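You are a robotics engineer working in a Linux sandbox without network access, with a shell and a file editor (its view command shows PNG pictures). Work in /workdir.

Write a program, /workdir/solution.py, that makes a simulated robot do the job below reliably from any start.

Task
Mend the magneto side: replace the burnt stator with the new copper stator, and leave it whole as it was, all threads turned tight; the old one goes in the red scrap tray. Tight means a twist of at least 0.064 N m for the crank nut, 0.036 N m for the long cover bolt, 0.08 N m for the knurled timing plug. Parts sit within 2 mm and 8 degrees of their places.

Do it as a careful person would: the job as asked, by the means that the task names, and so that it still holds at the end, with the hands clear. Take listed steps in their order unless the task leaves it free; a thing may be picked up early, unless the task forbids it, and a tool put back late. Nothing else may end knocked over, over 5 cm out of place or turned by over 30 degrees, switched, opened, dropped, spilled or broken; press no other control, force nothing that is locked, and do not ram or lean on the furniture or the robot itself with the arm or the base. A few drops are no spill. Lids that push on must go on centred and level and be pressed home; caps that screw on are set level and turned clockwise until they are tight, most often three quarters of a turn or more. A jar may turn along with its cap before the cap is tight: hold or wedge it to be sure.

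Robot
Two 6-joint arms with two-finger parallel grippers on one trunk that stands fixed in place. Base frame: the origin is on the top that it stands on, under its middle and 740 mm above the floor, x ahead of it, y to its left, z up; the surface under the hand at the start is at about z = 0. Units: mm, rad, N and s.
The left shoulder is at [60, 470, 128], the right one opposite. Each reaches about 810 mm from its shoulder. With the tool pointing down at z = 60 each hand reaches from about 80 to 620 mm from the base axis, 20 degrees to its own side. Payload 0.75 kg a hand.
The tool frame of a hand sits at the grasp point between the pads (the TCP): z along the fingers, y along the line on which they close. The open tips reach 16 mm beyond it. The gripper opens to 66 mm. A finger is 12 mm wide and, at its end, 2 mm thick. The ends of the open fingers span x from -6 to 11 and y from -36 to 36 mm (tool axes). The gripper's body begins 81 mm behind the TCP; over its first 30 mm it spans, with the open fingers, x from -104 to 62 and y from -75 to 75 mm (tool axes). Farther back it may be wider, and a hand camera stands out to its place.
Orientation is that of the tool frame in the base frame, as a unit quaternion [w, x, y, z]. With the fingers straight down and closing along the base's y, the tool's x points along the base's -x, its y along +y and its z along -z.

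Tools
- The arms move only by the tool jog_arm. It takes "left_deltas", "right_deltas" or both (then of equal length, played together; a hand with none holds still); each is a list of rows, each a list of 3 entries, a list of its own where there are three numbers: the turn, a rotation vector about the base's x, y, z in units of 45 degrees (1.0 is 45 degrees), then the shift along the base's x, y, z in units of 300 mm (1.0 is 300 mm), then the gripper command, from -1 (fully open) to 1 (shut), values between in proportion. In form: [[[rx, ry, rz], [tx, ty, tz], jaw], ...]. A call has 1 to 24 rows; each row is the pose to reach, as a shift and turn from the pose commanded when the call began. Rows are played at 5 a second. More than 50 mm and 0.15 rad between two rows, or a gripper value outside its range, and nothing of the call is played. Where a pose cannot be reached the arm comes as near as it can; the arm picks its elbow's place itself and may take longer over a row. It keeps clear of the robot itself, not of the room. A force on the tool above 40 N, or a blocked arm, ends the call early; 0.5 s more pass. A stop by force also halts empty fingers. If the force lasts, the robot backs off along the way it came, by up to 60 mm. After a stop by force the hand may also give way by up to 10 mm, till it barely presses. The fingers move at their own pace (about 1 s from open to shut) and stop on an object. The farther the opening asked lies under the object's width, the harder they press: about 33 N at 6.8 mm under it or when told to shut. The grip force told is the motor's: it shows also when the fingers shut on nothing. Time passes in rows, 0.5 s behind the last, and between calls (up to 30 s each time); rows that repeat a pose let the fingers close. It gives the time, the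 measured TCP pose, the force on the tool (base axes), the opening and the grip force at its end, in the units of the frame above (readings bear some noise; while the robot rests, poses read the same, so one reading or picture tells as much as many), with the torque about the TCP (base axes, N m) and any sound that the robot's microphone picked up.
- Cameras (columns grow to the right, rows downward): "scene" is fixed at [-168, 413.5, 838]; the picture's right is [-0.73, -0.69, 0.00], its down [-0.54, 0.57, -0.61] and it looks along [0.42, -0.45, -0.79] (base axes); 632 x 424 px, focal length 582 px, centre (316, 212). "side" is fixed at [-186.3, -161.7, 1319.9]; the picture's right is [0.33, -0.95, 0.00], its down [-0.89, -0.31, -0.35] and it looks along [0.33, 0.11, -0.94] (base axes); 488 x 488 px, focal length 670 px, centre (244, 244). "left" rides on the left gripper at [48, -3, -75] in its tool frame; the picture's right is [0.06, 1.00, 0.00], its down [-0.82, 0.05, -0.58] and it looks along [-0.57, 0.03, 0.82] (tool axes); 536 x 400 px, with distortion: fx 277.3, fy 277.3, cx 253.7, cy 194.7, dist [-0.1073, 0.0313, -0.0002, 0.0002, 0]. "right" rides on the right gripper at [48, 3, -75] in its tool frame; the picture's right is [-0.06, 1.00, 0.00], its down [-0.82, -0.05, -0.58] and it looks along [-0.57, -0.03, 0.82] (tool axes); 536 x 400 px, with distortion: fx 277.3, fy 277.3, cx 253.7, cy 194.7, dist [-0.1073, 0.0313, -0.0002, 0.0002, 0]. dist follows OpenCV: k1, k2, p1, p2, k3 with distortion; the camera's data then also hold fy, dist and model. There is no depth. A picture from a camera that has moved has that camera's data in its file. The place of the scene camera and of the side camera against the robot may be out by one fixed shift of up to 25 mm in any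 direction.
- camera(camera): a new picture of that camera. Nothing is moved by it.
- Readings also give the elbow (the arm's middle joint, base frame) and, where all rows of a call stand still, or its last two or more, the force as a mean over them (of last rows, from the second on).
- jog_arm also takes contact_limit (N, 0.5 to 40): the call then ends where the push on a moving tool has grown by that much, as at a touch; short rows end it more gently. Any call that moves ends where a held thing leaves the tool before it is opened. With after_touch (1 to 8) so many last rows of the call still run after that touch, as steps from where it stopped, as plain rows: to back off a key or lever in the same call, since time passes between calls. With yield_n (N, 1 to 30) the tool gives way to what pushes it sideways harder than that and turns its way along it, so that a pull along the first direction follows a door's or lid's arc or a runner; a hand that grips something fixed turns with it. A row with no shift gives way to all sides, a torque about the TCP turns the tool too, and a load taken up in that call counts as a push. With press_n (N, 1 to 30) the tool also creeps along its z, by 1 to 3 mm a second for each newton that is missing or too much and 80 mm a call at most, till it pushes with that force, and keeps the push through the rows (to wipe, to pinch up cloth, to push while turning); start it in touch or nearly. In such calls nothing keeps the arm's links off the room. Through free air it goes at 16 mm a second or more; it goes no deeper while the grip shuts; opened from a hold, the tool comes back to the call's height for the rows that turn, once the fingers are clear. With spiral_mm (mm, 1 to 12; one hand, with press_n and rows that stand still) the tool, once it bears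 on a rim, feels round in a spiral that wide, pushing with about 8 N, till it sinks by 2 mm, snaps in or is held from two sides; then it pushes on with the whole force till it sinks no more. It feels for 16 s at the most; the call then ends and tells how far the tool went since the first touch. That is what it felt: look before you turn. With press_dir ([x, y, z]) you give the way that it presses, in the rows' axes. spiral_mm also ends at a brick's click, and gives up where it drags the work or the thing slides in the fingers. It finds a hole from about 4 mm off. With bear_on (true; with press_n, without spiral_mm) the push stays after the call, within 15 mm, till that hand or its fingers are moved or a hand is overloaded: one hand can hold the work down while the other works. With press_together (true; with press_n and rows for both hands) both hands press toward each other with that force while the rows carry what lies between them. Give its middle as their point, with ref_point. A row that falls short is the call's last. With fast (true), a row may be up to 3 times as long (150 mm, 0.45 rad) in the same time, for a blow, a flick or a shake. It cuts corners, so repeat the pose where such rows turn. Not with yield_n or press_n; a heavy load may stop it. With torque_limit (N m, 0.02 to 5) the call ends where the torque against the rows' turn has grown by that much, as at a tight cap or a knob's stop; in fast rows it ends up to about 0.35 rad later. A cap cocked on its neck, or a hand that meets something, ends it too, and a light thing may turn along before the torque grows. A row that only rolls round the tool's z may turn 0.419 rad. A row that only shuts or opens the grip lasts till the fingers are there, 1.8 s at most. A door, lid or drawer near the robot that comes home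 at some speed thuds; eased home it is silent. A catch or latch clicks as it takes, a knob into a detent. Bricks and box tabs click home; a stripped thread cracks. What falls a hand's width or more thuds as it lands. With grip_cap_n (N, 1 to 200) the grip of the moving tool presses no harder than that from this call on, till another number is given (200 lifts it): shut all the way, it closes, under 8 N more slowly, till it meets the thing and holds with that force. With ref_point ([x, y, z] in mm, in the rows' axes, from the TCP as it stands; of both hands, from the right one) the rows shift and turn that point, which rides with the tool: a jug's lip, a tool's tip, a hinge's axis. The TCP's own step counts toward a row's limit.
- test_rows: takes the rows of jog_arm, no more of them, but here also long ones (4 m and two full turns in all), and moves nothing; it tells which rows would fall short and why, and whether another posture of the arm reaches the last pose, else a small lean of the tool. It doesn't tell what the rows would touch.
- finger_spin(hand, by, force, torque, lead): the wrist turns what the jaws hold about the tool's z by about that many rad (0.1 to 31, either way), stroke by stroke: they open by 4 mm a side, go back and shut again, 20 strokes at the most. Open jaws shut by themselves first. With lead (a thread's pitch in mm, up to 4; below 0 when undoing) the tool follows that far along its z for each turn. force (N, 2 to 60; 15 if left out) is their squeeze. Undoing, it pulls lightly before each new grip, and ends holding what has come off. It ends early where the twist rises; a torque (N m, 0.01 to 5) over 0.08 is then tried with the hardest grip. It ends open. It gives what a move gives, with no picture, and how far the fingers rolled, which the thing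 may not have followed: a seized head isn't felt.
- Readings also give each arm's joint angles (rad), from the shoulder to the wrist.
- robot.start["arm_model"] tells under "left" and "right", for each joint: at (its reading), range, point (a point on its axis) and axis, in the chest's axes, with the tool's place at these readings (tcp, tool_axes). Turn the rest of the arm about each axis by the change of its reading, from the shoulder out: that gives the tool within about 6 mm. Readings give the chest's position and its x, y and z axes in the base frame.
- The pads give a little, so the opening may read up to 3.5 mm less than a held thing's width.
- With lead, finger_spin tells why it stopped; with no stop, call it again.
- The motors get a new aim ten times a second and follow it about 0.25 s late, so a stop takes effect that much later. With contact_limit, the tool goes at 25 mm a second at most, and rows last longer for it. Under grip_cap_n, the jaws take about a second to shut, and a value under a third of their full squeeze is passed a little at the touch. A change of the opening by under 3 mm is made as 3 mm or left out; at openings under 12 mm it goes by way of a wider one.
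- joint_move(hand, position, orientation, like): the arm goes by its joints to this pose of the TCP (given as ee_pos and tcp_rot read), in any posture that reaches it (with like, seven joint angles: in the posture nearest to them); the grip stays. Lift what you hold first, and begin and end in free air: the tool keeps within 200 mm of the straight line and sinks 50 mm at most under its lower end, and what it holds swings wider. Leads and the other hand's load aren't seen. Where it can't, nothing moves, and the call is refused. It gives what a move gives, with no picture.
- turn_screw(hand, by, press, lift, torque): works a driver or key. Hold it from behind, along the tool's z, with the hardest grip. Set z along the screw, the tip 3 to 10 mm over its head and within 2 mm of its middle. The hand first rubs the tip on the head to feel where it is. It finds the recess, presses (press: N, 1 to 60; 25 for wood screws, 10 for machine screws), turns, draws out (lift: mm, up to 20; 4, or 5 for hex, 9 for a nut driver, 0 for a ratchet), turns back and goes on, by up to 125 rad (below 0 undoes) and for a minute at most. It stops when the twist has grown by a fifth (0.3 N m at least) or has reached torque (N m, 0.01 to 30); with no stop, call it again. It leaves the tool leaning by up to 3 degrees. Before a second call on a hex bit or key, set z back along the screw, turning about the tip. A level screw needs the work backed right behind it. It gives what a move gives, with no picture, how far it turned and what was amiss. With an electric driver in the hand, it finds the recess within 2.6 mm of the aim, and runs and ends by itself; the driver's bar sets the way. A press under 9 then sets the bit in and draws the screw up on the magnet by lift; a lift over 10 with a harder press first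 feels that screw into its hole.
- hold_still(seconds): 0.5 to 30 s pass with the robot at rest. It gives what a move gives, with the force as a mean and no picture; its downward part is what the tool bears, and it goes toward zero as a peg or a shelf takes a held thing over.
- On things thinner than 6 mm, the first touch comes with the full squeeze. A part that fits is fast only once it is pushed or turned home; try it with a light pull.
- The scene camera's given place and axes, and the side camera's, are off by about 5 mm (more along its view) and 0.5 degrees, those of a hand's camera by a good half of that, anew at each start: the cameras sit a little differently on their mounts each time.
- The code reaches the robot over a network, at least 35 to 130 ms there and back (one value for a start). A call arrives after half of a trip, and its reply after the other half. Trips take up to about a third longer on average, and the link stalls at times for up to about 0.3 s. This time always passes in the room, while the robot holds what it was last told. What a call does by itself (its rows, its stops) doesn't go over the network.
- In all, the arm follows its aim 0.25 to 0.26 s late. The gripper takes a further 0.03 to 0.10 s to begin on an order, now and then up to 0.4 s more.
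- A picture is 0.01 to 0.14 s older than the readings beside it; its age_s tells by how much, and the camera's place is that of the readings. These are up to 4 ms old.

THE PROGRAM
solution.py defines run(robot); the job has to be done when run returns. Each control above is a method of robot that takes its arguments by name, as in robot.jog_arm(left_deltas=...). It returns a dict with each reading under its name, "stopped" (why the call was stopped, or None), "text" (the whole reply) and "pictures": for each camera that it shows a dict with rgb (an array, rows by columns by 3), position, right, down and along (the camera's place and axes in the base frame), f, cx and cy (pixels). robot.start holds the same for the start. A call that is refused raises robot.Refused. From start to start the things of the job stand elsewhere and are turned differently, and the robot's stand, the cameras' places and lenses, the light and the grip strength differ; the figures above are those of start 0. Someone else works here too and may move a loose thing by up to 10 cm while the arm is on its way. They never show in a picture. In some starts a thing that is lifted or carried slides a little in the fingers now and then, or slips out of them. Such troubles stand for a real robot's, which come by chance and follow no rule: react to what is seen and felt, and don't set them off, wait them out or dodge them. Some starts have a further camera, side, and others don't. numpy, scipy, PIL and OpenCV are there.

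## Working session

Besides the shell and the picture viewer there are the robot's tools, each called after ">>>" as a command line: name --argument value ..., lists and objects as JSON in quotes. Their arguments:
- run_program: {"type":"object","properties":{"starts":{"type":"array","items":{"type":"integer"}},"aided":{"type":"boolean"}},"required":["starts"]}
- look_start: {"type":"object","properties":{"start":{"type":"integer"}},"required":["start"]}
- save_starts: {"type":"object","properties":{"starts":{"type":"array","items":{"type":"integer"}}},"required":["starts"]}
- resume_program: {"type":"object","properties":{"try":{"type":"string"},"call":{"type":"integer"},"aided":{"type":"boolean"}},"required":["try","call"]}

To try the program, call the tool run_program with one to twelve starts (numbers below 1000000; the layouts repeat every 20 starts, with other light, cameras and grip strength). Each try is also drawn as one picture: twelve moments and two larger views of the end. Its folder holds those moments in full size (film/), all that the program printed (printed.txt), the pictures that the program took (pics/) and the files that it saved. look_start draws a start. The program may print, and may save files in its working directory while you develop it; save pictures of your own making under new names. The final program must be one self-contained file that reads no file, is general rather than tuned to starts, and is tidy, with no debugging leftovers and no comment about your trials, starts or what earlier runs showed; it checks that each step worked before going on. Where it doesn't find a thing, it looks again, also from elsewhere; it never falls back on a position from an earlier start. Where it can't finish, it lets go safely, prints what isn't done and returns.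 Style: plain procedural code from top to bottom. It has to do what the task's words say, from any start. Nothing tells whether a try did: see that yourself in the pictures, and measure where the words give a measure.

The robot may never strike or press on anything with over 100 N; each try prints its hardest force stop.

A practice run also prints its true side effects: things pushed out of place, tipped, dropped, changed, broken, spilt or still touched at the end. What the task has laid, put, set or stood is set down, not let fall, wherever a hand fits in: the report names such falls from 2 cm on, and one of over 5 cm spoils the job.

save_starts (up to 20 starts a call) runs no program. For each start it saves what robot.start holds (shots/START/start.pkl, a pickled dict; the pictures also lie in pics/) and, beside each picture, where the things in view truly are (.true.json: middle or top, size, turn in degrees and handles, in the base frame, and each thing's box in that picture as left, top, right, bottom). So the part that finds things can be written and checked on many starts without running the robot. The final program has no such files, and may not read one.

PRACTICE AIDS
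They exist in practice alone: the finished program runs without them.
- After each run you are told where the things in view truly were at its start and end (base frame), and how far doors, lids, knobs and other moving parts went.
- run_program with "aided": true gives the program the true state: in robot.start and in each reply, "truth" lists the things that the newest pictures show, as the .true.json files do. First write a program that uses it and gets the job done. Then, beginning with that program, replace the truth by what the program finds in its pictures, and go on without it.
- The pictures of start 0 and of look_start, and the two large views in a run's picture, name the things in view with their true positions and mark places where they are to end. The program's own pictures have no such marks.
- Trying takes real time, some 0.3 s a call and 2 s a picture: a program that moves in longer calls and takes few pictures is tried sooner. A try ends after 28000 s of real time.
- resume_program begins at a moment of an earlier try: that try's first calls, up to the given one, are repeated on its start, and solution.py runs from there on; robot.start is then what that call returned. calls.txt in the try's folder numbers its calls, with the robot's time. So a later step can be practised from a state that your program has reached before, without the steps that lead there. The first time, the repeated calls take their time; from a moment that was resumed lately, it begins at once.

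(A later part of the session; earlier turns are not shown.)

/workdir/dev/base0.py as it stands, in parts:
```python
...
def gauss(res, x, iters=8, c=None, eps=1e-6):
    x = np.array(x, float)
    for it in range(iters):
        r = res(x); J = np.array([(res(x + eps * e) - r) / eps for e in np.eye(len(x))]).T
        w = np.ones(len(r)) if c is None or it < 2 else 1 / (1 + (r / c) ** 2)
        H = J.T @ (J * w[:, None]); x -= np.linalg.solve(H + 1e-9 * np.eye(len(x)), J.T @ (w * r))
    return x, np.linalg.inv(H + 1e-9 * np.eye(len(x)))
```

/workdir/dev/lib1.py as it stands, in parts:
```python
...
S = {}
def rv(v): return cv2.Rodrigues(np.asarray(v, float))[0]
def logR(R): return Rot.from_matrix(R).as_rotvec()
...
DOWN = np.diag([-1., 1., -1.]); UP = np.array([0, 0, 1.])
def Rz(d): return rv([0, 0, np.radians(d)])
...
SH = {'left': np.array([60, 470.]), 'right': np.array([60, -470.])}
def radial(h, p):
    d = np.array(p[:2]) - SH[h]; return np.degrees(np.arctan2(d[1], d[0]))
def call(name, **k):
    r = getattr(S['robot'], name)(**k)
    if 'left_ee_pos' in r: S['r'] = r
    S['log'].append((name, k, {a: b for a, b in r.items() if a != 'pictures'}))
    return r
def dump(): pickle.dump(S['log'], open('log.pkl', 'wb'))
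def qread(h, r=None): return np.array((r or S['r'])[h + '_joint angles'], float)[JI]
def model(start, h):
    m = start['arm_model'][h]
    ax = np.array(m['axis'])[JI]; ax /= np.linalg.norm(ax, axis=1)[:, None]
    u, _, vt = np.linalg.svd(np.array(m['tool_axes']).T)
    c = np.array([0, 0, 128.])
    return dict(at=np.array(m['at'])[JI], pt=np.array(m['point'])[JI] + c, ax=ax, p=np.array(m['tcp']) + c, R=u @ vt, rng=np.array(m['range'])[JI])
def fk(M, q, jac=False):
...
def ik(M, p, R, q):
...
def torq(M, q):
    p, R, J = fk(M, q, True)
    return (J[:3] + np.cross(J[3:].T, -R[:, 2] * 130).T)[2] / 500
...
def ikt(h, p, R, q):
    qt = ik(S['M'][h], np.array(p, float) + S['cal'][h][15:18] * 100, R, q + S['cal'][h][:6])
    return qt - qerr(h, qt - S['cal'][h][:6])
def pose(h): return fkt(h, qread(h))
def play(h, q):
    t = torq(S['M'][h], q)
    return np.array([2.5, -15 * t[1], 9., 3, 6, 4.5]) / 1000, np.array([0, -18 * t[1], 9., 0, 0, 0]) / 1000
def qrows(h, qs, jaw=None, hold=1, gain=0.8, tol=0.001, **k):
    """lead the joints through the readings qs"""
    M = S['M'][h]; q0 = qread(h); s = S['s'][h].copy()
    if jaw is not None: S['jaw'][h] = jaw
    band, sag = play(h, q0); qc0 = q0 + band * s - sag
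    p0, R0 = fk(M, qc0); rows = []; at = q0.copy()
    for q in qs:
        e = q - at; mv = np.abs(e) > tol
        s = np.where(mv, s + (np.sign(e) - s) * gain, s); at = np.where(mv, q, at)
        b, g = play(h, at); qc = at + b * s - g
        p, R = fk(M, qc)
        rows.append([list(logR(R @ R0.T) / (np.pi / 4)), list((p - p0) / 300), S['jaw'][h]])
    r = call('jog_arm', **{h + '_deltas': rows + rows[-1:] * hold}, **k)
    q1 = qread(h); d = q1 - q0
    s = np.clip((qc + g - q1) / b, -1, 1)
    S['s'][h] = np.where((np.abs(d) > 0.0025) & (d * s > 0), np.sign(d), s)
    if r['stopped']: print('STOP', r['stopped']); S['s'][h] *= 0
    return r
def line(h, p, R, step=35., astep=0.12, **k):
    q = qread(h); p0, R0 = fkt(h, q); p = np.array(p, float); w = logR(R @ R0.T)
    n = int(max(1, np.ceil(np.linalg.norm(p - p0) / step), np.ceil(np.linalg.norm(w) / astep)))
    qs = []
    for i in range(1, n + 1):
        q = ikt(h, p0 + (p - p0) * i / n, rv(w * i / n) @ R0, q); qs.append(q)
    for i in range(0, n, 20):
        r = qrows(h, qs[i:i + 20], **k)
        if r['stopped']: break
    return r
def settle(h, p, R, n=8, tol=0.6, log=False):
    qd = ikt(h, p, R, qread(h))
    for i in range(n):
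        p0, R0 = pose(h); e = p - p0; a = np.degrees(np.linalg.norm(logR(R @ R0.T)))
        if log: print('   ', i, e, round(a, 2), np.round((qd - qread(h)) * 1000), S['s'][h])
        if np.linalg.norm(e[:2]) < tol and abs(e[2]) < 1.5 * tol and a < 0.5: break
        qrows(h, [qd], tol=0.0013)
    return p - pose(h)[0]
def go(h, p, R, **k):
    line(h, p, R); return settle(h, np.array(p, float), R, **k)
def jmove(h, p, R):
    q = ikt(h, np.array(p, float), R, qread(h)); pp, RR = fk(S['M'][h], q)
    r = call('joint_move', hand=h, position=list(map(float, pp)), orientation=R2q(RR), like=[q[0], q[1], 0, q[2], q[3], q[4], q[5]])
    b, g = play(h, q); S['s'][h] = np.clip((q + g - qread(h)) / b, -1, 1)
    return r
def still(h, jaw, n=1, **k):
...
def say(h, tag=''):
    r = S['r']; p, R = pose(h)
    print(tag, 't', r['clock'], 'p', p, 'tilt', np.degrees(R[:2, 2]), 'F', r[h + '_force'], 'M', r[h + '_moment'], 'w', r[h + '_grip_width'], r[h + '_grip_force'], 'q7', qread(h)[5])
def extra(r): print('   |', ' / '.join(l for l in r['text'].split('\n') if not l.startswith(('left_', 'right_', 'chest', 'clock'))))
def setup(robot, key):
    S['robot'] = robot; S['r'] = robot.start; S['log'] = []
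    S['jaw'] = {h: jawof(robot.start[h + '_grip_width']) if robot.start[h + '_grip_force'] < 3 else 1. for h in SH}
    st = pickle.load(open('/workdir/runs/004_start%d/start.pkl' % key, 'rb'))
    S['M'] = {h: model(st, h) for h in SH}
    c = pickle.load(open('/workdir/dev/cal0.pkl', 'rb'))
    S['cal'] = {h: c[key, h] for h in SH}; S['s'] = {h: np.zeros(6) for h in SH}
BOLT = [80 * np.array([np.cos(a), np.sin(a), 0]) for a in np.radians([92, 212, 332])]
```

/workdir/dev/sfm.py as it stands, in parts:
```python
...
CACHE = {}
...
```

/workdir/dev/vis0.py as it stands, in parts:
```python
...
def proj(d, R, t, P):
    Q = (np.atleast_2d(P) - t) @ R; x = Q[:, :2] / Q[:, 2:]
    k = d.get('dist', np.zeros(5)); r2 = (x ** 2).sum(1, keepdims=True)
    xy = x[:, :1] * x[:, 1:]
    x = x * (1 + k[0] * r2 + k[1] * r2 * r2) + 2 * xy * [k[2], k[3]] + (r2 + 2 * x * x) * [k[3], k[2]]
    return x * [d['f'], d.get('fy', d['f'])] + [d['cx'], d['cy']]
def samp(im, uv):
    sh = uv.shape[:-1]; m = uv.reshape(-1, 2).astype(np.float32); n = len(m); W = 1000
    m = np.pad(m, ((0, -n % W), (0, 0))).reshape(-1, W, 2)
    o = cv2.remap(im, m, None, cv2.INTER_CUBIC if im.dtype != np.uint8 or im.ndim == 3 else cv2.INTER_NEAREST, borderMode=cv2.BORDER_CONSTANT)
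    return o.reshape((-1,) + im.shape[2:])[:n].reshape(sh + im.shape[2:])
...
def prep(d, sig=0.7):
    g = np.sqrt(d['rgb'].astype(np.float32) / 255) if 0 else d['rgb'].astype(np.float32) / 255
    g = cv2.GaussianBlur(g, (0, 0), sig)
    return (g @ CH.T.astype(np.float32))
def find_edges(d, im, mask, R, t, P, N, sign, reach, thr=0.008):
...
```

```bash
cd /workdir; export OMP_NUM_THREADS=1 OPENBLAS_NUM_THREADS=1; cat > /tmp/a.py <<'E'
exec(open('/workdir/dev/vis0.py').read())
for run in ('003_start8','004_start2','004_start10'):
  st=pickle.load(open(f'runs/{run}/start.pkl','rb')); log=pickle.load(open(f'runs/{run}/log.pkl','rb'))
  for h in('left','right'):
    M=model(st,h); rows=[]; prev=None
    for name,k,r in log:
        if name!='jog_arm' or h+'_deltas' not in k: continue
        q=qread(h,r); qc=r['qc'][h]
        p,R,J=fk(M,q,True); c=p-R[:,2]*130; t=(J[:3]+np.cross(J[3:].T,c-p).T)[2]/500
        Jw=J[:3]+np.cross(J[3:].T,-R[:,2]*199.7).T
        rows.append(np.r_[(q-qc)*1000,Jw.T@r[h+'_force']/1000,J[3:].T@r[h+'_moment'],t])
    if len(rows)<20: continue
    a=np.array(rows); print(run,h,len(a))
    for j in range(6):
        e=a[:,j]; ok=(np.abs(e)<60)
        X=np.c_[np.ones(len(e)),a[:,12+j]]
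        if j<3: X=np.c_[X,a[:,6+j]]
        if j in (1,2): X=np.c_[X,a[:,18+j]]
        c=np.linalg.lstsq(X[ok],e[ok],rcond=None)[0]; print('  j',j,ok.sum(),c,'rms',np.round(np.std(e[ok]-X[ok]@c),1), 'of',np.round(np.std(e[ok]),1))
E
python3 /tmp/a.py
```

```text
003_start8 left 184
  j 0 184 [-0.72 -2.41  2.49] rms 2.0 of 2.1
  j 1 184 [  1.74   0.82   5.22 -11.92] rms 2.9 of 6.5
  j 2 184 [ -75.73    9.99    4.47 -139.28] rms 3.9 of 5.5
  j 3 184 [0.43 7.68] rms 1.9 of 2.0
  j 4 184 [0.34 3.96] rms 3.4 of 3.5
  j 5 155 [ 0.72 18.48] rms 2.4 of 2.5
004_start2 left 29
  j 0 29 [ -0.42 -23.12   0.86] rms 2.4 of 2.5
  j 1 29 [ -7.14   3.48   6.96 -21.49] rms 2.6 of 9.8
  j 2 29 [8.97 7.76 7.96 0.8 ] rms 3.9 of 9.6
  j 3 29 [ 0.32 12.17] rms 3.0 of 3.2
  j 4 29 [-1.65 15.97] rms 4.2 of 5.9
  j 5 29 [  0.63 118.04] rms 3.9 of 5.0
004_start2 right 29
  j 0 29 [ -0.16 -14.82   1.62] rms 1.8 of 2.0
  j 1 29 [ -9.29   1.6    6.31 -24.  ] rms 3.1 of 9.9
  j 2 29 [32.99 12.34  7.22 43.42] rms 5.1 of 8.6
  j 3 29 [-1.03 15.87] rms 2.3 of 2.6
  j 4 29 [-0.58 10.24] rms 5.3 of 6.0
  j 5 29 [ 0.44 36.98] rms 4.3 of 4.4
004_start10 left 29
  j 0 29 [ 0.2  -5.68  1.37] rms 1.8 of 1.8
  j 1 29 [ -3.74   9.06   6.48 -17.33] rms 3.0 of 10.8
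  j 2 29 [-13.87  13.34   9.68 -39.13] rms 4.0 of 10.2
  j 3 29 [-0.86 19.79] rms 2.4 of 2.8
  j 4 29 [-1.76 16.57] rms 4.4 of 5.5
  j 5 29 [ 0.16 74.73] rms 4.4 of 4.8
004_start10 right 29
  j 0 29 [  0.14 -14.76   2.33] rms 1.9 of 2.0
  j 1 29 [ -1.59   7.58   5.82 -16.  ] rms 2.9 of 9.4
  j 2 29 [-10.45  12.11   8.39 -26.88] rms 3.5 of 8.4
  j 3 29 [-0.63 24.94] rms 2.1 of 3.1
  j 4 29 [ 1.22 17.04] rms 4.2 of 5.5
  j 5 29 [-0.34 40.88] rms 4.0 of 4.2
```

```bash
cd /workdir; python3 - <<'E'
import cv2,numpy as np
rows=[]
for f in ('006_start16/fl','006_start2/fr'):
    r=[]
    for i in (0,2,5):
        im=cv2.imread(f'runs/{f}{i}.png')[100:260,130:380]
        im=(255*(im/255.)**0.6).astype(np.uint8)
        r.append(cv2.resize(im,None,fx=2.6,fy=2.6,interpolation=cv2.INTER_CUBIC))
    rows.append(np.hstack(r))
cv2.imwrite('/tmp/m.png',np.vstack(rows))
E
```

```text
(no output)
```

View /tmp/m.png

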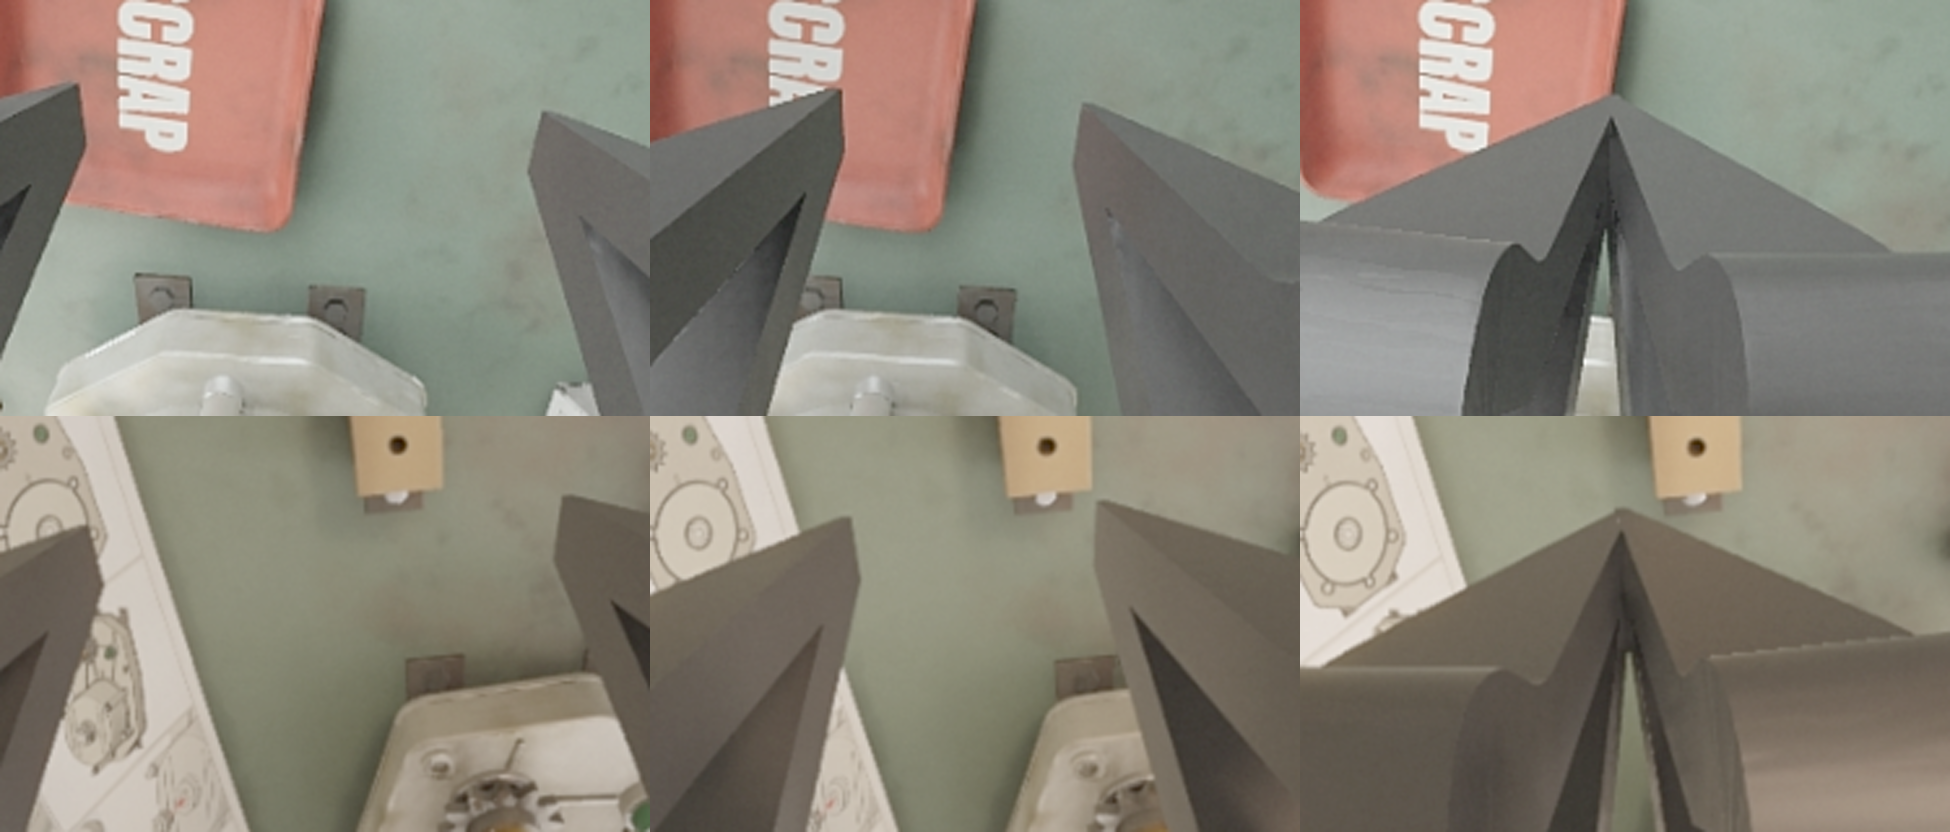

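```bash
cd /workdir; export OMP_NUM_THREADS=1 OPENBLAS_NUM_THREADS=1; cat > dev/fitfinger.py <<'E'
exec(open('/workdir/dev/vis0.py').read())
MOUNT={'left':((47.44,-3.02,-75.25),(-0.49,-0.4615,1.4591)),'right':((47.81,2.45,-75.18),(-0.4688,-0.4974,1.5742))}
cal=pickle.load(open('/workdir/dev/cal0.pkl','rb'))
cams=[(s,h) for s in (16,2,10,8) for h in('left','right')]
V=[]
for ci,(s,h) in enumerate(cams):
    for i in range(4):
        d=pickle.load(open(f'/workdir/runs/006_start{s}/f{h[0]}{i}.pkl','rb')); V.append((ci,h,d,prep(d),d['read'][h+'_grip_width']))
print([v[4] for v in V[:8]])
def fing(m,w):
    P=[];N=[]
    for s in(-1,1):
        A=np.array([m[0],s*(w/2+m[1]),16]); B=np.array([-m[0],s*(w/2+m[1]),16]); O=np.array([m[0],s*(w/2+m[6]),16])
        do=np.array([m[2],s*m[3],-1]); di=np.array([m[4],s*m[5],-1])
        for a,dv,ts,n in((O,do,np.linspace(2,16,10),[0,0,1]),(B,A-B,np.linspace(.15,.85,6),[0,-s,0]),(B,di,np.linspace(2,24,10),[0,-s,0])):
            for t in ts: P.append(a+t*dv); N.append(np.r_[n,dv])
    return np.array(P),np.array(N,float)
def cam(h,y): return rv(y[3:6])@rv(MOUNT[h][1]),np.array(MOUNT[h][0])+y[:3]
x=np.r_[5,0,0.3,0.55,-0.15,0.03,0.5,np.zeros(48)]; x0=x.copy()
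for ci,(s,h) in enumerate(cams):
    best=[]
    for dx in np.arange(-6,6.1,1):
      for dy in np.arange(-5,5.1,1):
        for dz in np.arange(-6,6.1,2):
            sc=0; R,t=cam(h,np.r_[dx,dy,dz,0,0,0])
            for v in V[4*ci:4*ci+4:3]:
                P,N=CACHE.setdefault(v[4],None) or fing(x,v[4]); CACHE[v[4]]=(P,N)
                sc+=np.clip(np.linalg.norm(samp(v[3],proj(v[2],R,t,P+N[:,:3]*.7))-samp(v[3],proj(v[2],R,t,P-N[:,:3]*.7)),axis=1),0,.08).sum()
            best.append((sc,dx,dy,dz))
    x[7+6*ci:10+6*ci]=max(best)[1:]
for reach in(8,6,4,3,2,2):
    A=[]
    for ci,h,d,im,w in V:
        R,t=cam(h,x[7+6*ci:13+6*ci]); P,N=fing(x,w)
        A.append(find_edges(d,im,np.zeros(im.shape[:2],np.uint8),R,t,P,N,np.zeros((len(P),3)),reach))
    def res(x,raw=0):
        o=[]
        for (ci,h,d,im,w),(e,n,ok,b) in zip(V,A):
            R,t=cam(h,x[7+6*ci:13+6*ci]); o.append(((proj(d,R,t,fing(x,w)[0])-e)*n).sum(1)*ok)
        if raw: return np.array(o)
        return np.r_[np.ravel(o)/0.3,(x[7:].reshape(-1,6)/[4,4,4,.004,.004,.004]).ravel(),(x-x0)[:7]/[5,2,.3,.3,.3,.2,2]]
    x,C=gauss(res,x,4,c=reach)
    print(reach,x[:7],np.median(np.abs(res(x,1))))
np.set_printoptions(precision=3); print(x[:7],np.sqrt(np.diag(C))[:7]); np.set_printoptions(precision=2)
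print(np.median(res(x,1),0))
for ci,(s,h) in enumerate(cams):
    y=x[7+6*ci:13+6*ci]; c=cal.get((s if s!=8 else 3,h)); print(s,h,y[:3],np.degrees(y[3:]),'' if c is None else (c[6:9]*100,np.degrees(c[9:12])))
E
time python3 dev/fitfinger.py
```

```text
[66.0, 50.1, 34.1, 17.9, 66.0, 50.1, 34.1, 17.9]
8 [ 5.06  0.01  0.19  0.42 -0.31  0.08  2.1 ] 0.13212716734649396
6 [ 4.98  0.    0.2   0.43 -0.35  0.09  1.83] 0.12454703072454068
4 [ 4.97 -0.01  0.2   0.43 -0.35  0.1   1.83] 0.11481782361946458
3 [ 4.97 -0.01  0.2   0.44 -0.35  0.1   1.85] 0.11435537652546009
2 [ 4.96 -0.02  0.2   0.44 -0.35  0.1   1.85] 0.11355637709102731
2 [ 4.96 -0.01  0.2   0.44 -0.35  0.1   1.86] 0.11485718576721393
[ 4.963 -0.015  0.201  0.435 -0.352  0.097  1.856] [0.035 0.013 0.006 0.018 0.004 0.001 0.184]
[ 0.03  0.05  0.02 -0.01  0.01 -0.01 -0.01 -0.04  0.03  0.03 -0.02 -0.03 -0.01  0.01  0.04  0.04  0.   -0.04 -0.03 -0.03 -0.04 -0.02  0.04 -0.01 -0.   -0.02
 -0.06 -0.03 -0.02 -0.03  0.   -0.04  0.02  0.02 -0.01 -0.03  0.   -0.03 -0.01  0.03  0.02  0.06 -0.03  0.02  0.01  0.02  0.06 -0.04  0.   -0.02 -0.01  0.01]
16 left [-1.67  1.85 -3.82] [ 0.01 -0.07 -0.26] (array([ 1.12,  2.15, -2.9 ]), array([ 0.13, -0.05, -0.01]))
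16 right [-5.69  2.09  2.34] [-0.17 -0.24 -0.16] (array([-1.96,  2.03,  2.21]), array([-0.31, -0.26, -0.01]))
2 left [-5.09 -1.83  3.58] [-0.38  0.08  0.09] (array([-2.32, -1.73,  4.1 ]), array([-0.26,  0.19,  0.04]))
2 right [-3.59  0.61 -1.98] [0.18 0.03 0.42] (array([-0.06, -0.1 , -2.39]), array([0.11, 0.08, 0.02]))
10 left [-3.78 -1.26 -1.45] [-0.26 -0.03 -0.04] (array([-0.86, -1.26, -1.24]), array([-0.07,  0.02, -0.02]))
10 right [-3.76  1.84  4.36] [-0.53 -0.03  0.17] (array([0.17, 1.97, 4.51]), array([-0.44, -0.14,  0.01]))
8 left [-2.38 -1.2  -2.33] [-0.19  0.   -0.12] (array([ 0.92, -1.01, -1.64]), array([-0.14, -0.16,  0.01]))
8 right [-2.26 -0.03  0.41] [-0.31  0.03  0.27] 
real	0m20.120s
user	0m20.056s
sys	0m0.052s
```

```bash
cd /workdir; cat > /tmp/p.py <<'E'
def run(robot):
    setup(robot, 16)
    S['M'] = {h: model(robot.start, h) for h in SH}; S['cal'] = {h: np.zeros(18) for h in SH}
    rng = np.random.default_rng(0); qc = {}; out = []
    P = {'left': np.array([300, 130, 190.]), 'right': np.array([290, -170, 170.])}
    for h in SH:
        R = Rz(radial(h, P[h])) @ DOWN; jmove(h, P[h], R); qc[h] = ik(S['M'][h], P[h], R, qread(h))
    q0 = dict(qc)
    for i in range(160):
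        rows = {}; before = {h: qread(h) for h in SH}
        for h in SH:
            b, g = play(h, qc[h]); q = before[h]
            new = q - g + b * rng.uniform(-1.7, 1.7, 6) + (q0[h] - q) * 0.05
            p0, R0 = fk(S['M'][h], qc[h]); p, R = fk(S['M'][h], new)
            rows[h + '_deltas'] = [[list(logR(R @ R0.T) / (np.pi / 4)), list((p - p0) / 300), -1]] * 2; qc[h] = new
        r = call('jog_arm', **rows)
        out.append([np.r_[before[h], qc[h], qread(h), r[h + '_force'], r[h + '_moment'], r['clock']] for h in SH])
    pickle.dump((np.array(out), S['M']), open('sys.pkl', 'wb'))
E
cat dev/lib1.py /tmp/p.py > solution.py
```

```text
(no output)
```

>>> run_program --starts '[16,2]'

```text
start 16: the program ran to its end; ended at 172 s after 162 calls; force stops 0; side effects: none; picture: runs/007_start16/film.png
truly, at the start (base frame, mm): small sprocket middle [270.0, -72.0, 69.0], turned -90.0 degrees; domed magneto cover middle [244.0, 69.0, 94.0], turned -90.0 degrees; neutral switch middle [200.0, -65.0, 64.0], turned -90.0 degrees; copper stator middle [61.0, -233.0, 8.0], turned 158.0 degrees; sprocket collar middle [270.0, -72.0, 81.0], turned -90.0 degrees; long cover bolt middle [316.0, 22.0, 88.0], turned -90.0 degrees; long cover bolt middle [242.0, 140.0, 88.0], turned -90.0 degrees; long cover bolt middle [177.0, 18.0, 88.0], turned -90.0 degrees; knurled timing plug middle [245.0, 60.0, 130.0], turned -90.0 degrees; mag scrap top [210.0, 274.0, 4.0], turned -95.0 degrees; red scrap tray middle [210.0, 274.0, 11.0], turned -95.0 degrees; leaflet middle [513.0, -98.0, 133.0], turned -88.0 degrees
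truly, at the end (base frame, mm): small sprocket middle [270.0, -72.0, 69.0], turned -90.0 degrees; domed magneto cover middle [244.0, 69.0, 94.0], turned -90.0 degrees; neutral switch middle [200.0, -65.0, 64.0], turned -90.0 degrees; copper stator middle [61.0, -233.0, 8.0], turned 158.0 degrees; sprocket collar middle [270.0, -72.0, 81.0], turned -90.0 degrees; long cover bolt middle [316.0, 22.0, 88.0], turned -90.0 degrees; long cover bolt middle [242.0, 140.0, 88.0], turned -90.0 degrees; long cover bolt middle [177.0, 18.0, 88.0], turned -90.0 degrees; knurled timing plug middle [245.0, 60.0, 130.0], turned -90.0 degrees; mag scrap top [210.0, 274.0, 4.0], turned -95.0 degrees; red scrap tray middle [210.0, 274.0, 11.0], turned -95.0 degrees; leaflet middle [513.0, -98.0, 133.0], turned -88.0 degrees

start 2: the program ran to its end; ended at 162 s after 162 calls; force stops 0; side effects: none; picture: runs/007_start2/film.png
truly, at the start (base frame, mm): small sprocket middle [220.0, -122.0, 69.0], turned -90.0 degrees; domed magneto cover middle [194.0, 19.0, 94.0], turned -90.0 degrees; neutral switch middle [150.0, -115.0, 64.0], turned -90.0 degrees; copper stator middle [107.0, -226.0, 8.0], turned 70.0 degrees; sprocket collar middle [220.0, -122.0, 81.0], turned -90.0 degrees; long cover bolt middle [266.0, -28.0, 88.0], turned -90.0 degrees; long cover bolt middle [192.0, 90.0, 88.0], turned -90.0 degrees; long cover bolt middle [127.0, -32.0, 88.0], turned -90.0 degrees; knurled timing plug middle [195.0, 10.0, 130.0], turned -90.0 degrees; mag scrap top [226.0, 229.0, 4.0], turned -86.0 degrees; leaflet middle [446.0, -118.0, 133.0], turned -87.0 degrees; red scrap tray middle [226.0, 229.0, 11.0], turned -86.0 degrees
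truly, at the end (base frame, mm): small sprocket middle [220.0, -122.0, 69.0], turned -90.0 degrees; domed magneto cover middle [194.0, 19.0, 94.0], turned -90.0 degrees; neutral switch middle [150.0, -115.0, 64.0], turned -90.0 degrees; copper stator middle [107.0, -226.0, 8.0], turned 70.0 degrees; sprocket collar middle [220.0, -122.0, 81.0], turned -90.0 degrees; long cover bolt middle [266.0, -28.0, 88.0], turned -90.0 degrees; long cover bolt middle [192.0, 90.0, 88.0], turned -90.0 degrees; long cover bolt middle [127.0, -32.0, 88.0], turned -90.0 degrees; knurled timing plug middle [195.0, 10.0, 130.0], turned -90.0 degrees; mag scrap top [226.0, 229.0, 4.0], turned -86.0 degrees; leaflet middle [446.0, -118.0, 133.0], turned -87.0 degrees; red scrap tray middle [226.0, 229.0, 11.0], turned -86.0 degrees
```

```bash
cd /workdir; cat > dev/plot.py <<'E'
import cv2, numpy as np
def scatter(series, xr, yr, title, W=330, H=260):
    im=np.full((H,W,3),255,np.uint8); f=lambda x,y:(int((x-xr[0])/(xr[1]-xr[0])*W),int(H-(y-yr[0])/(yr[1]-yr[0])*H))
    def step(r): 
        s=10**np.floor(np.log10((r[1]-r[0])/3)); return s*(2 if (r[1]-r[0])/s>12 else 1)
    sx,sy=step(xr),step(yr)
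    for x in np.arange(np.ceil(xr[0]/sx)*sx,xr[1],sx): cv2.line(im,f(x,yr[0]),f(x,yr[1]),(220,220,220) if abs(x)>1e-9 else (120,120,120)); cv2.putText(im,'%g'%x,(f(x,0)[0],H-3),0,.33,(0,0,0))
    for y in np.arange(np.ceil(yr[0]/sy)*sy,yr[1],sy): cv2.line(im,f(xr[0],y),f(xr[1],y),(220,220,220) if abs(y)>1e-9 else (120,120,120)); cv2.putText(im,'%g'%y,(1,f(0,y)[1]),0,.33,(0,0,0))
    for (x,y),c in zip(series,[(255,0,0),(0,0,255),(0,160,0),(200,0,200),(0,180,180),(0,0,0)]*9):
        for a,b in zip(x,y): cv2.circle(im,f(a,b),1,c,-1)
    cv2.putText(im,title,(30,14),0,.5,(0,0,0)); cv2.rectangle(im,(0,0),(W-1,H-1),(0,0,0)); return im
E
cat > /tmp/a.py <<'E'
exec(open('/workdir/dev/lib1.py').read()); exec(open('/workdir/dev/plot.py').read())
import glob
D=[pickle.load(open(f,'rb')) for f in sorted(glob.glob('runs/007*/sys.pkl'))]
rows=[]
for hi,h in enumerate(SH):
  rows.append([scatter([((a[:,hi,6+j]-a[:,hi,j])*1000,(a[:,hi,12+j]-a[:,hi,j])*1000) for a,M in D],(-45,25) if j in(1,2) else (-15,15),(-20,20),h+str(j),280) for j in range(6)])
r=[]
for j in range(6):
  se=[]
  for a,M in D:
    for hi,h in enumerate(SH):
        p,R,J=fk(M[h],a[0,hi,:6],True); Jw=J[:3]+np.cross(J[3:].T,-R[:,2]*199.7).T
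        t=(a[:,hi,18:21]@Jw/1000+a[:,hi,21:24]@J[3:])[:,j]
        se.append(((a[:,hi,6+j]-a[:,hi,12+j])*1000,t))
  r.append(scatter(se,(-45,25) if j in(1,2) else (-15,15),(-4,4) if j in(1,2) else (-1,1),'torque '+str(j),280))
rows.append(r)
cv2.imwrite('/tmp/m.png',np.vstack([np.hstack(r) for r in rows]))
E
python3 /tmp/a.py
```

```text
(no output)
```

View /tmp/m.png

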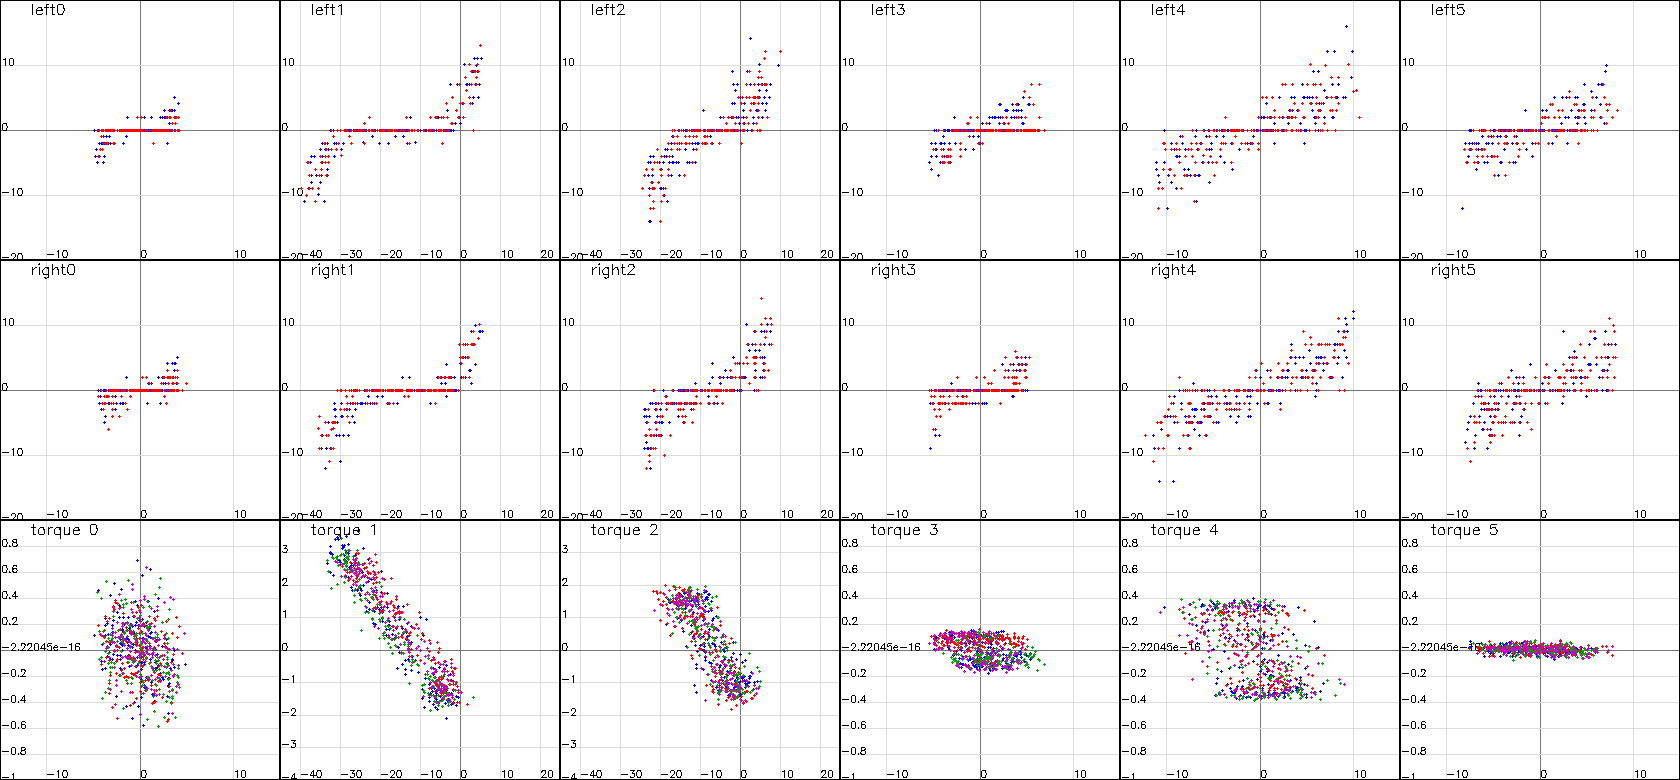

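```bash
cd /workdir; cat > /tmp/a.py <<'E'
exec(open('/workdir/dev/lib1.py').read()); exec(open('/workdir/dev/plot.py').read())
import glob
D=[pickle.load(open(f,'rb')) for f in sorted(glob.glob('runs/007*/sys.pkl'))]
rows=[]
for a,M in D:
  for hi,h in enumerate(SH):
    r=[]
    for j in range(6):
        qc=a[:,hi,6+j]*1000; q=a[:,hi,12+j]*1000; d=q-a[:,hi,j]*1000; c=np.round(q.mean()); cc=qc-c+(15 if j==1 else 9 if j==2 else 0)
        jit=np.random.uniform(-.3,.3,len(q))
        r.append(scatter([(cc[k],(q-c+jit)[k]) for k in(d>2.5,d<-2.5,np.abs(d)<=2.5)][:2],(-35,35),(-25,25),h+str(j),280,220))
    rows.append(r)
cv2.imwrite('/tmp/m.png',np.vstack([np.hstack(r) for r in rows]))
a=D[0][0]
print(np.c_[a[20:60,0,[6+4,12+4,6+5,12+5]]*1000-np.round(a[20,0,[16,16,17,17]]*1000),a[20:60,0,21:24]])
E
python3 /tmp/a.py
```

```text
[[  2.64   0.    -3.46   0.    -0.21  -0.33   0.01]
 [  6.8    4.    -6.61  -2.    -0.31  -0.09   0.01]
 [  1.     2.    -9.83  -7.     0.27   0.21   0.03]
 [  1.07   0.    -3.06  -3.    -0.1   -0.2    0.  ]
 [ -1.39   0.    -4.23  -3.    -0.33  -0.1   -0.03]
 [  0.51   0.     1.85  -2.    -0.01  -0.11  -0.01]
 [  3.71   5.    -5.55  -3.    -0.33  -0.1    0.02]
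 [  1.05   4.    -5.74  -3.     0.35   0.12  -0.02]
 [ -7.05  -2.     0.13  -3.     0.36   0.03  -0.02]
 [ -0.97  -2.    -0.13   2.    -0.19  -0.12   0.03]
 [-11.52 -10.    -5.76  -3.     0.26   0.24   0.03]
 [-18.91 -14.    -5.39  -5.     0.34   0.12  -0.03]
 [ -7.59 -10.    -2.27  -3.    -0.33  -0.1    0.01]
 [-16.48 -17.     3.57   4.     0.37   0.11  -0.02]
 [ -7.25  -9.     4.66   7.    -0.31  -0.16  -0.02]
 [ -7.88  -7.     6.92   7.     0.13   0.04   0.  ]
 [ -8.31  -9.     3.1    7.     0.3    0.11   0.04]
 [-14.38 -17.     1.11   7.     0.33   0.11  -0.05]
 [ -9.    -5.    -0.55   5.    -0.25  -0.19  -0.01]
 [ -4.61  -3.    -0.25   4.    -0.36  -0.07  -0.05]
 [ -0.95   2.     6.21   4.    -0.34  -0.08  -0.03]
 [  2.34   2.    10.95   5.     0.15   0.    -0.02]
 [  9.11   7.    11.51   9.    -0.27  -0.22  -0.02]
 [  1.58   4.     9.4    9.    -0.31  -0.05  -0.03]
 [  9.64   9.     4.59   2.    -0.21  -0.31   0.02]
 [ 12.18  12.    -3.78   0.    -0.29  -0.21   0.03]
 [ 17.89  14.    -3.79  -3.    -0.2   -0.23   0.01]
 [ 18.66  19.   -10.44  -3.    -0.32  -0.11   0.07]
 [ 20.5   19.    -0.68  -3.    -0.15  -0.14   0.  ]
 [ 25.22  19.    -3.75  -7.     0.07  -0.07   0.  ]
 [ 20.97  19.    -5.61  -7.     0.04  -0.13  -0.05]
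 [ 21.4   21.   -11.05  -7.     0.31   0.13   0.  ]
 [ 27.52  21.    -3.09  -7.    -0.21  -0.25  -0.01]
 [ 11.24  14.   -10.8   -7.     0.36   0.12  -0.02]
 [ 18.98  14.   -11.93  -7.    -0.26  -0.23   0.01]
 [  4.85  11.    -8.98  -7.     0.24   0.27  -0.02]
 [ 12.93  11.   -11.21  -8.    -0.37  -0.09   0.02]
 [ 17.51  14.    -7.73  -5.    -0.24  -0.21  -0.01]
 [ 19.28  19.   -12.46  -8.    -0.31  -0.08   0.03]
 [ 23.88  19.    -7.52  -8.    -0.05   0.13  -0.02]]
```

View /tmp/m.png

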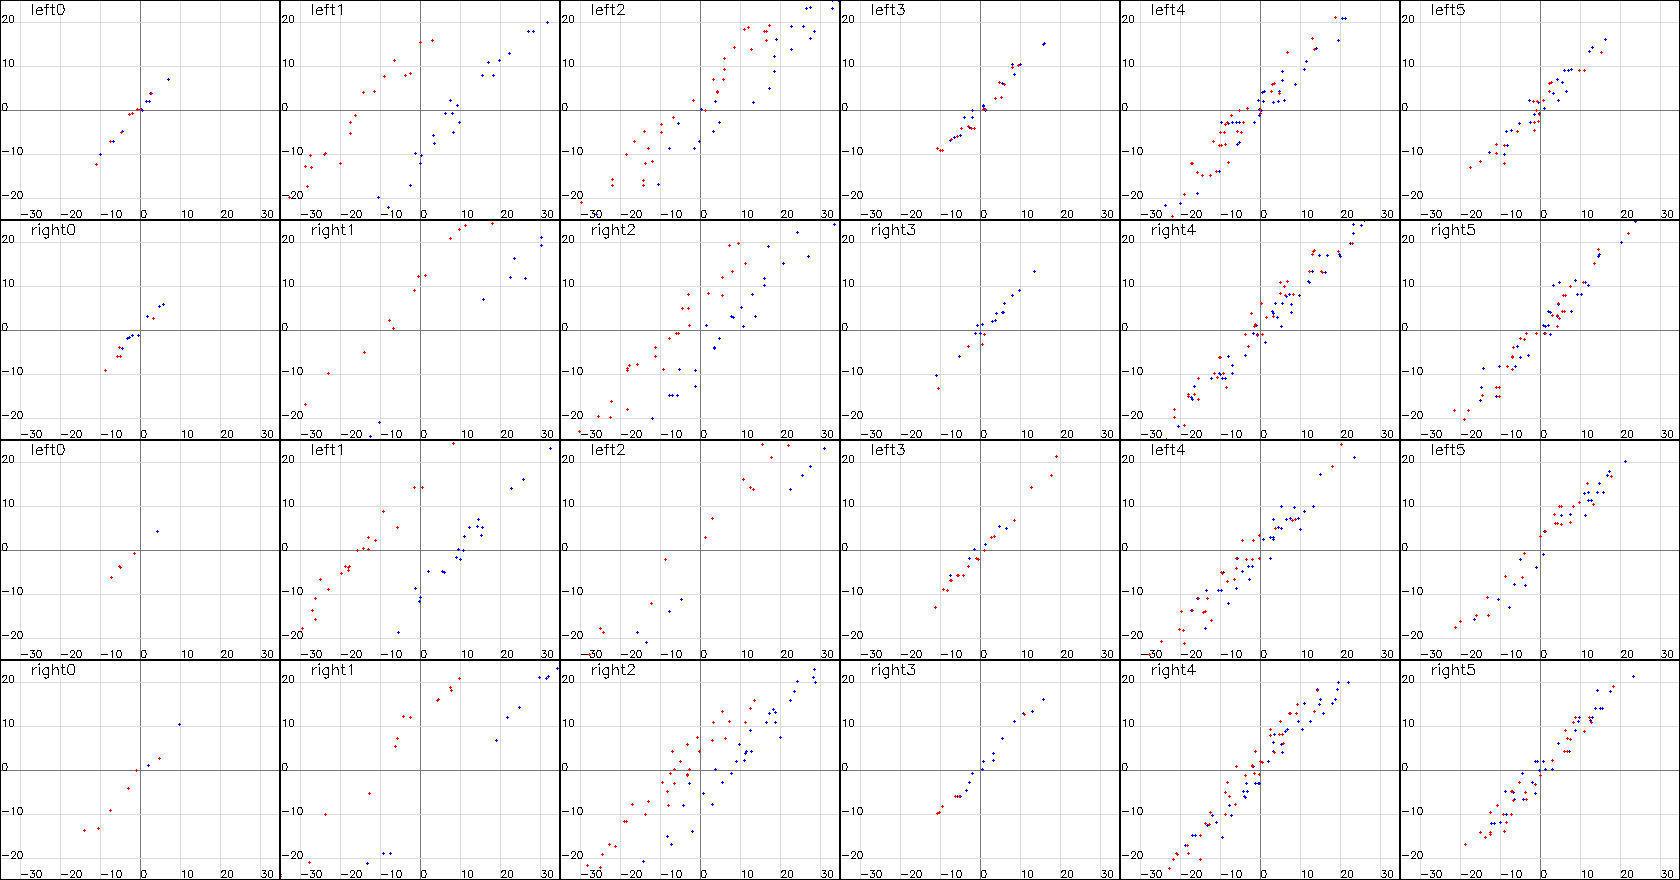

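```bash
cd /workdir; python3 - <<'E'
s=open('dev/lib1.py').read()
a=s.index('def play('); b=s.index('def line(')
s=s[:a]+'''def play(h, q):
    """how far the command must lead each joint to move it down and up, and the sag"""
    t = -torq(S['M'][h], q)[1]
    return np.array([2., 18 * t, 8., 0, 1, 0]) / 1000, np.array([2., 11 * t, 7., 0, 1, 0]) / 1000, np.array([0, 15 * t, 8., 0, 0, 0]) / 1000
def wound(h):
    """how far the command now leads the shoulder and the elbow"""
    p, R, J = fk(S['M'][h], qread(h), True)
    F = np.array(S['r'][h + '_force']) + S['load'][h] * UP
    tau = (J[:3] + np.cross(J[3:].T, -R[:, 2] * 199.7).T).T @ F / 1000
    return -tau * np.array([0, 6.5, 6.5, 0, 0, 0]) / 1000 + np.array([S['w1'][h], 0, 0, 0, 0, 0])
def qrows(h, qs, jaw=None, hold=1, gain=1., tol=0.001, relax=0, **k):
    """lead the joints through the readings qs"""
    M = S['M'][h]; q0 = qread(h); s = wound(h)
    if jaw is not None: S['jaw'][h] = jaw
    dn, up, sag = play(h, q0)
    p0, R0 = fk(M, q0 + s - sag); rows = []; at = q0.copy()
    def row(qc):
        p, R = fk(M, qc); return [list(logR(R @ R0.T) / (np.pi / 4)), list((p - p0) / 300), S['jaw'][h]]
    for q in qs:
        e = q - at; mv = np.abs(e) > tol; dn, up, sag = play(h, q)
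        want = np.where(e > 0, np.maximum(up, s), np.minimum(-dn, s))
        s = np.where(mv, s + (want - s) * gain, s if len(qs) > 1 else 0); at = np.where(mv, q, at)
        rows.append(row(at + s - sag))
    rows += rows[-1:] * hold + [row(at - sag)] * relax
    r = call('jog_arm', **{h + '_deltas': rows}, **k)
    S['w1'][h] = np.clip(at[0] + s[0] * (not relax) - qread(h)[0], -0.003, 0.003)
    if r['stopped']: log('STOP', r['stopped']); S['w1'][h] = 0
    return r
def relax(h, jaw=None, n=2, **k): return qrows(h, [qread(h)], jaw=jaw, hold=n - 1, **k)
def log(*a):
    with open('log.txt', 'a') as f: print(*a, file=f)
'''+s[b:]
a=s.index('def settle('); b=s.index('def go(')
s=s[:a]+'''def settle(h, p, R, n=10, tol=0.6, verbose=False):
    for i in range(n):
        p0, R0 = pose(h); e = p - p0; a = np.degrees(np.linalg.norm(logR(R @ R0.T)))
        qd = ikt(h, p, R if a > 0.4 else R0, qread(h))
        if verbose: log('   ', i, e, round(a, 2), np.round((qd - qread(h)) * 1000), np.round(wound(h) * 1000))
        if np.linalg.norm(e[:2]) < tol and abs(e[2]) < 1.3 * tol and a < 0.6: break
        qrows(h, [qd], tol=0.0009, gain=0.8)
    relax(h); S['its'] = i
    return p - pose(h)[0]
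'''+s[b:]
s=s.replace("    b, g = play(h, q); S['s'][h] = np.clip((q + g - qread(h)) / b, -1, 1)\n","    S['w1'][h] = 0\n")
s=s.replace("S['s'] = {h: np.zeros(6) for h in SH}","""S['w1'] = {h: 0 for h in SH}; S['load'] = {h: 0 for h in SH}
    for (k, h), z in {(16, 'left'): -3.82, (16, 'right'): 2.34, (2, 'left'): 3.58, (2, 'right'): -1.98, (10, 'left'): -1.45, (10, 'right'): 4.36}.items():
        if k == key: S['cal'][h][17] += (S['cal'][h][8] * 100 - z) / 100""")
s=s.replace("    print(tag, 't'","    log(tag, 't'").replace("def extra(r): print(","def extra(r): log(")
open('dev/lib1.py','w').write(s)
E
cat > /tmp/p.py <<'E'
def run(robot):
    setup(robot, 16); rng = np.random.default_rng(1)
    jmove('right', [250, -380, 280], DOWN); h = 'left'; o = []
    for i in range(12):
        p = np.array([rng.uniform(220, 300), rng.uniform(0, 150), 200.]); R = Rz(radial(h, p) + rng.uniform(-40, 40)) @ DOWN
        for dz in (0, -15, -25):
            line(h, p + dz * UP, R); e0 = p + dz * UP - pose(h)[0]
            e = settle(h, p + dz * UP, R, verbose=i < 2); n = S['its']
            if dz == -25: call('hold_still', seconds=8)
            log(i, dz, e0, n, e, p + dz * UP - pose(h)[0], S['r']['left_force'])
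    dump()
E
cat dev/lib1.py /tmp/p.py > solution.py
```

```text
(no output)
```

>>> run_program --starts '[16]' --aided true

```text
start 16: the program ran to its end; ended at 373 s after 259 calls; force stops 0; side effects: none; picture: runs/008_start16/film.png
truly, at the start (base frame, mm): small sprocket middle [270.0, -72.0, 69.0], turned -90.0 degrees; domed magneto cover middle [244.0, 69.0, 94.0], turned -90.0 degrees; neutral switch middle [200.0, -65.0, 64.0], turned -90.0 degrees; copper stator middle [61.0, -233.0, 8.0], turned 158.0 degrees; sprocket collar middle [270.0, -72.0, 81.0], turned -90.0 degrees; long cover bolt middle [316.0, 22.0, 88.0], turned -90.0 degrees; long cover bolt middle [242.0, 140.0, 88.0], turned -90.0 degrees; long cover bolt middle [177.0, 18.0, 88.0], turned -90.0 degrees; knurled timing plug middle [245.0, 60.0, 130.0], turned -90.0 degrees; mag scrap top [210.0, 274.0, 4.0], turned -95.0 degrees; red scrap tray middle [210.0, 274.0, 11.0], turned -95.0 degrees; leaflet middle [513.0, -98.0, 133.0], turned -88.0 degrees
truly, at the end (base frame, mm): small sprocket middle [270.0, -72.0, 69.0], turned -90.0 degrees; domed magneto cover middle [244.0, 69.0, 94.0], turned -90.0 degrees; oil seal middle [270.0, -72.0, 55.0], turned -90.0 degrees; neutral switch middle [200.0, -65.0, 64.0], turned -90.0 degrees; copper stator middle [61.0, -233.0, 8.0], turned 158.0 degrees; sprocket collar middle [270.0, -72.0, 81.0], turned -90.0 degrees; long cover bolt middle [316.0, 22.0, 88.0], turned -90.0 degrees; long cover bolt middle [242.0, 140.0, 88.0], turned -90.0 degrees; long cover bolt middle [177.0, 18.0, 88.0], turned -90.0 degrees; knurled timing plug middle [245.0, 60.0, 130.0], turned -90.0 degrees; mag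 scrap top [210.0, 274.0, 4.0], turned -95.0 degrees; red scrap tray middle [210.0, 274.0, 11.0], turned -95.0 degrees; leaflet middle [513.0, -98.0, 133.0], turned -88.0 degrees
```

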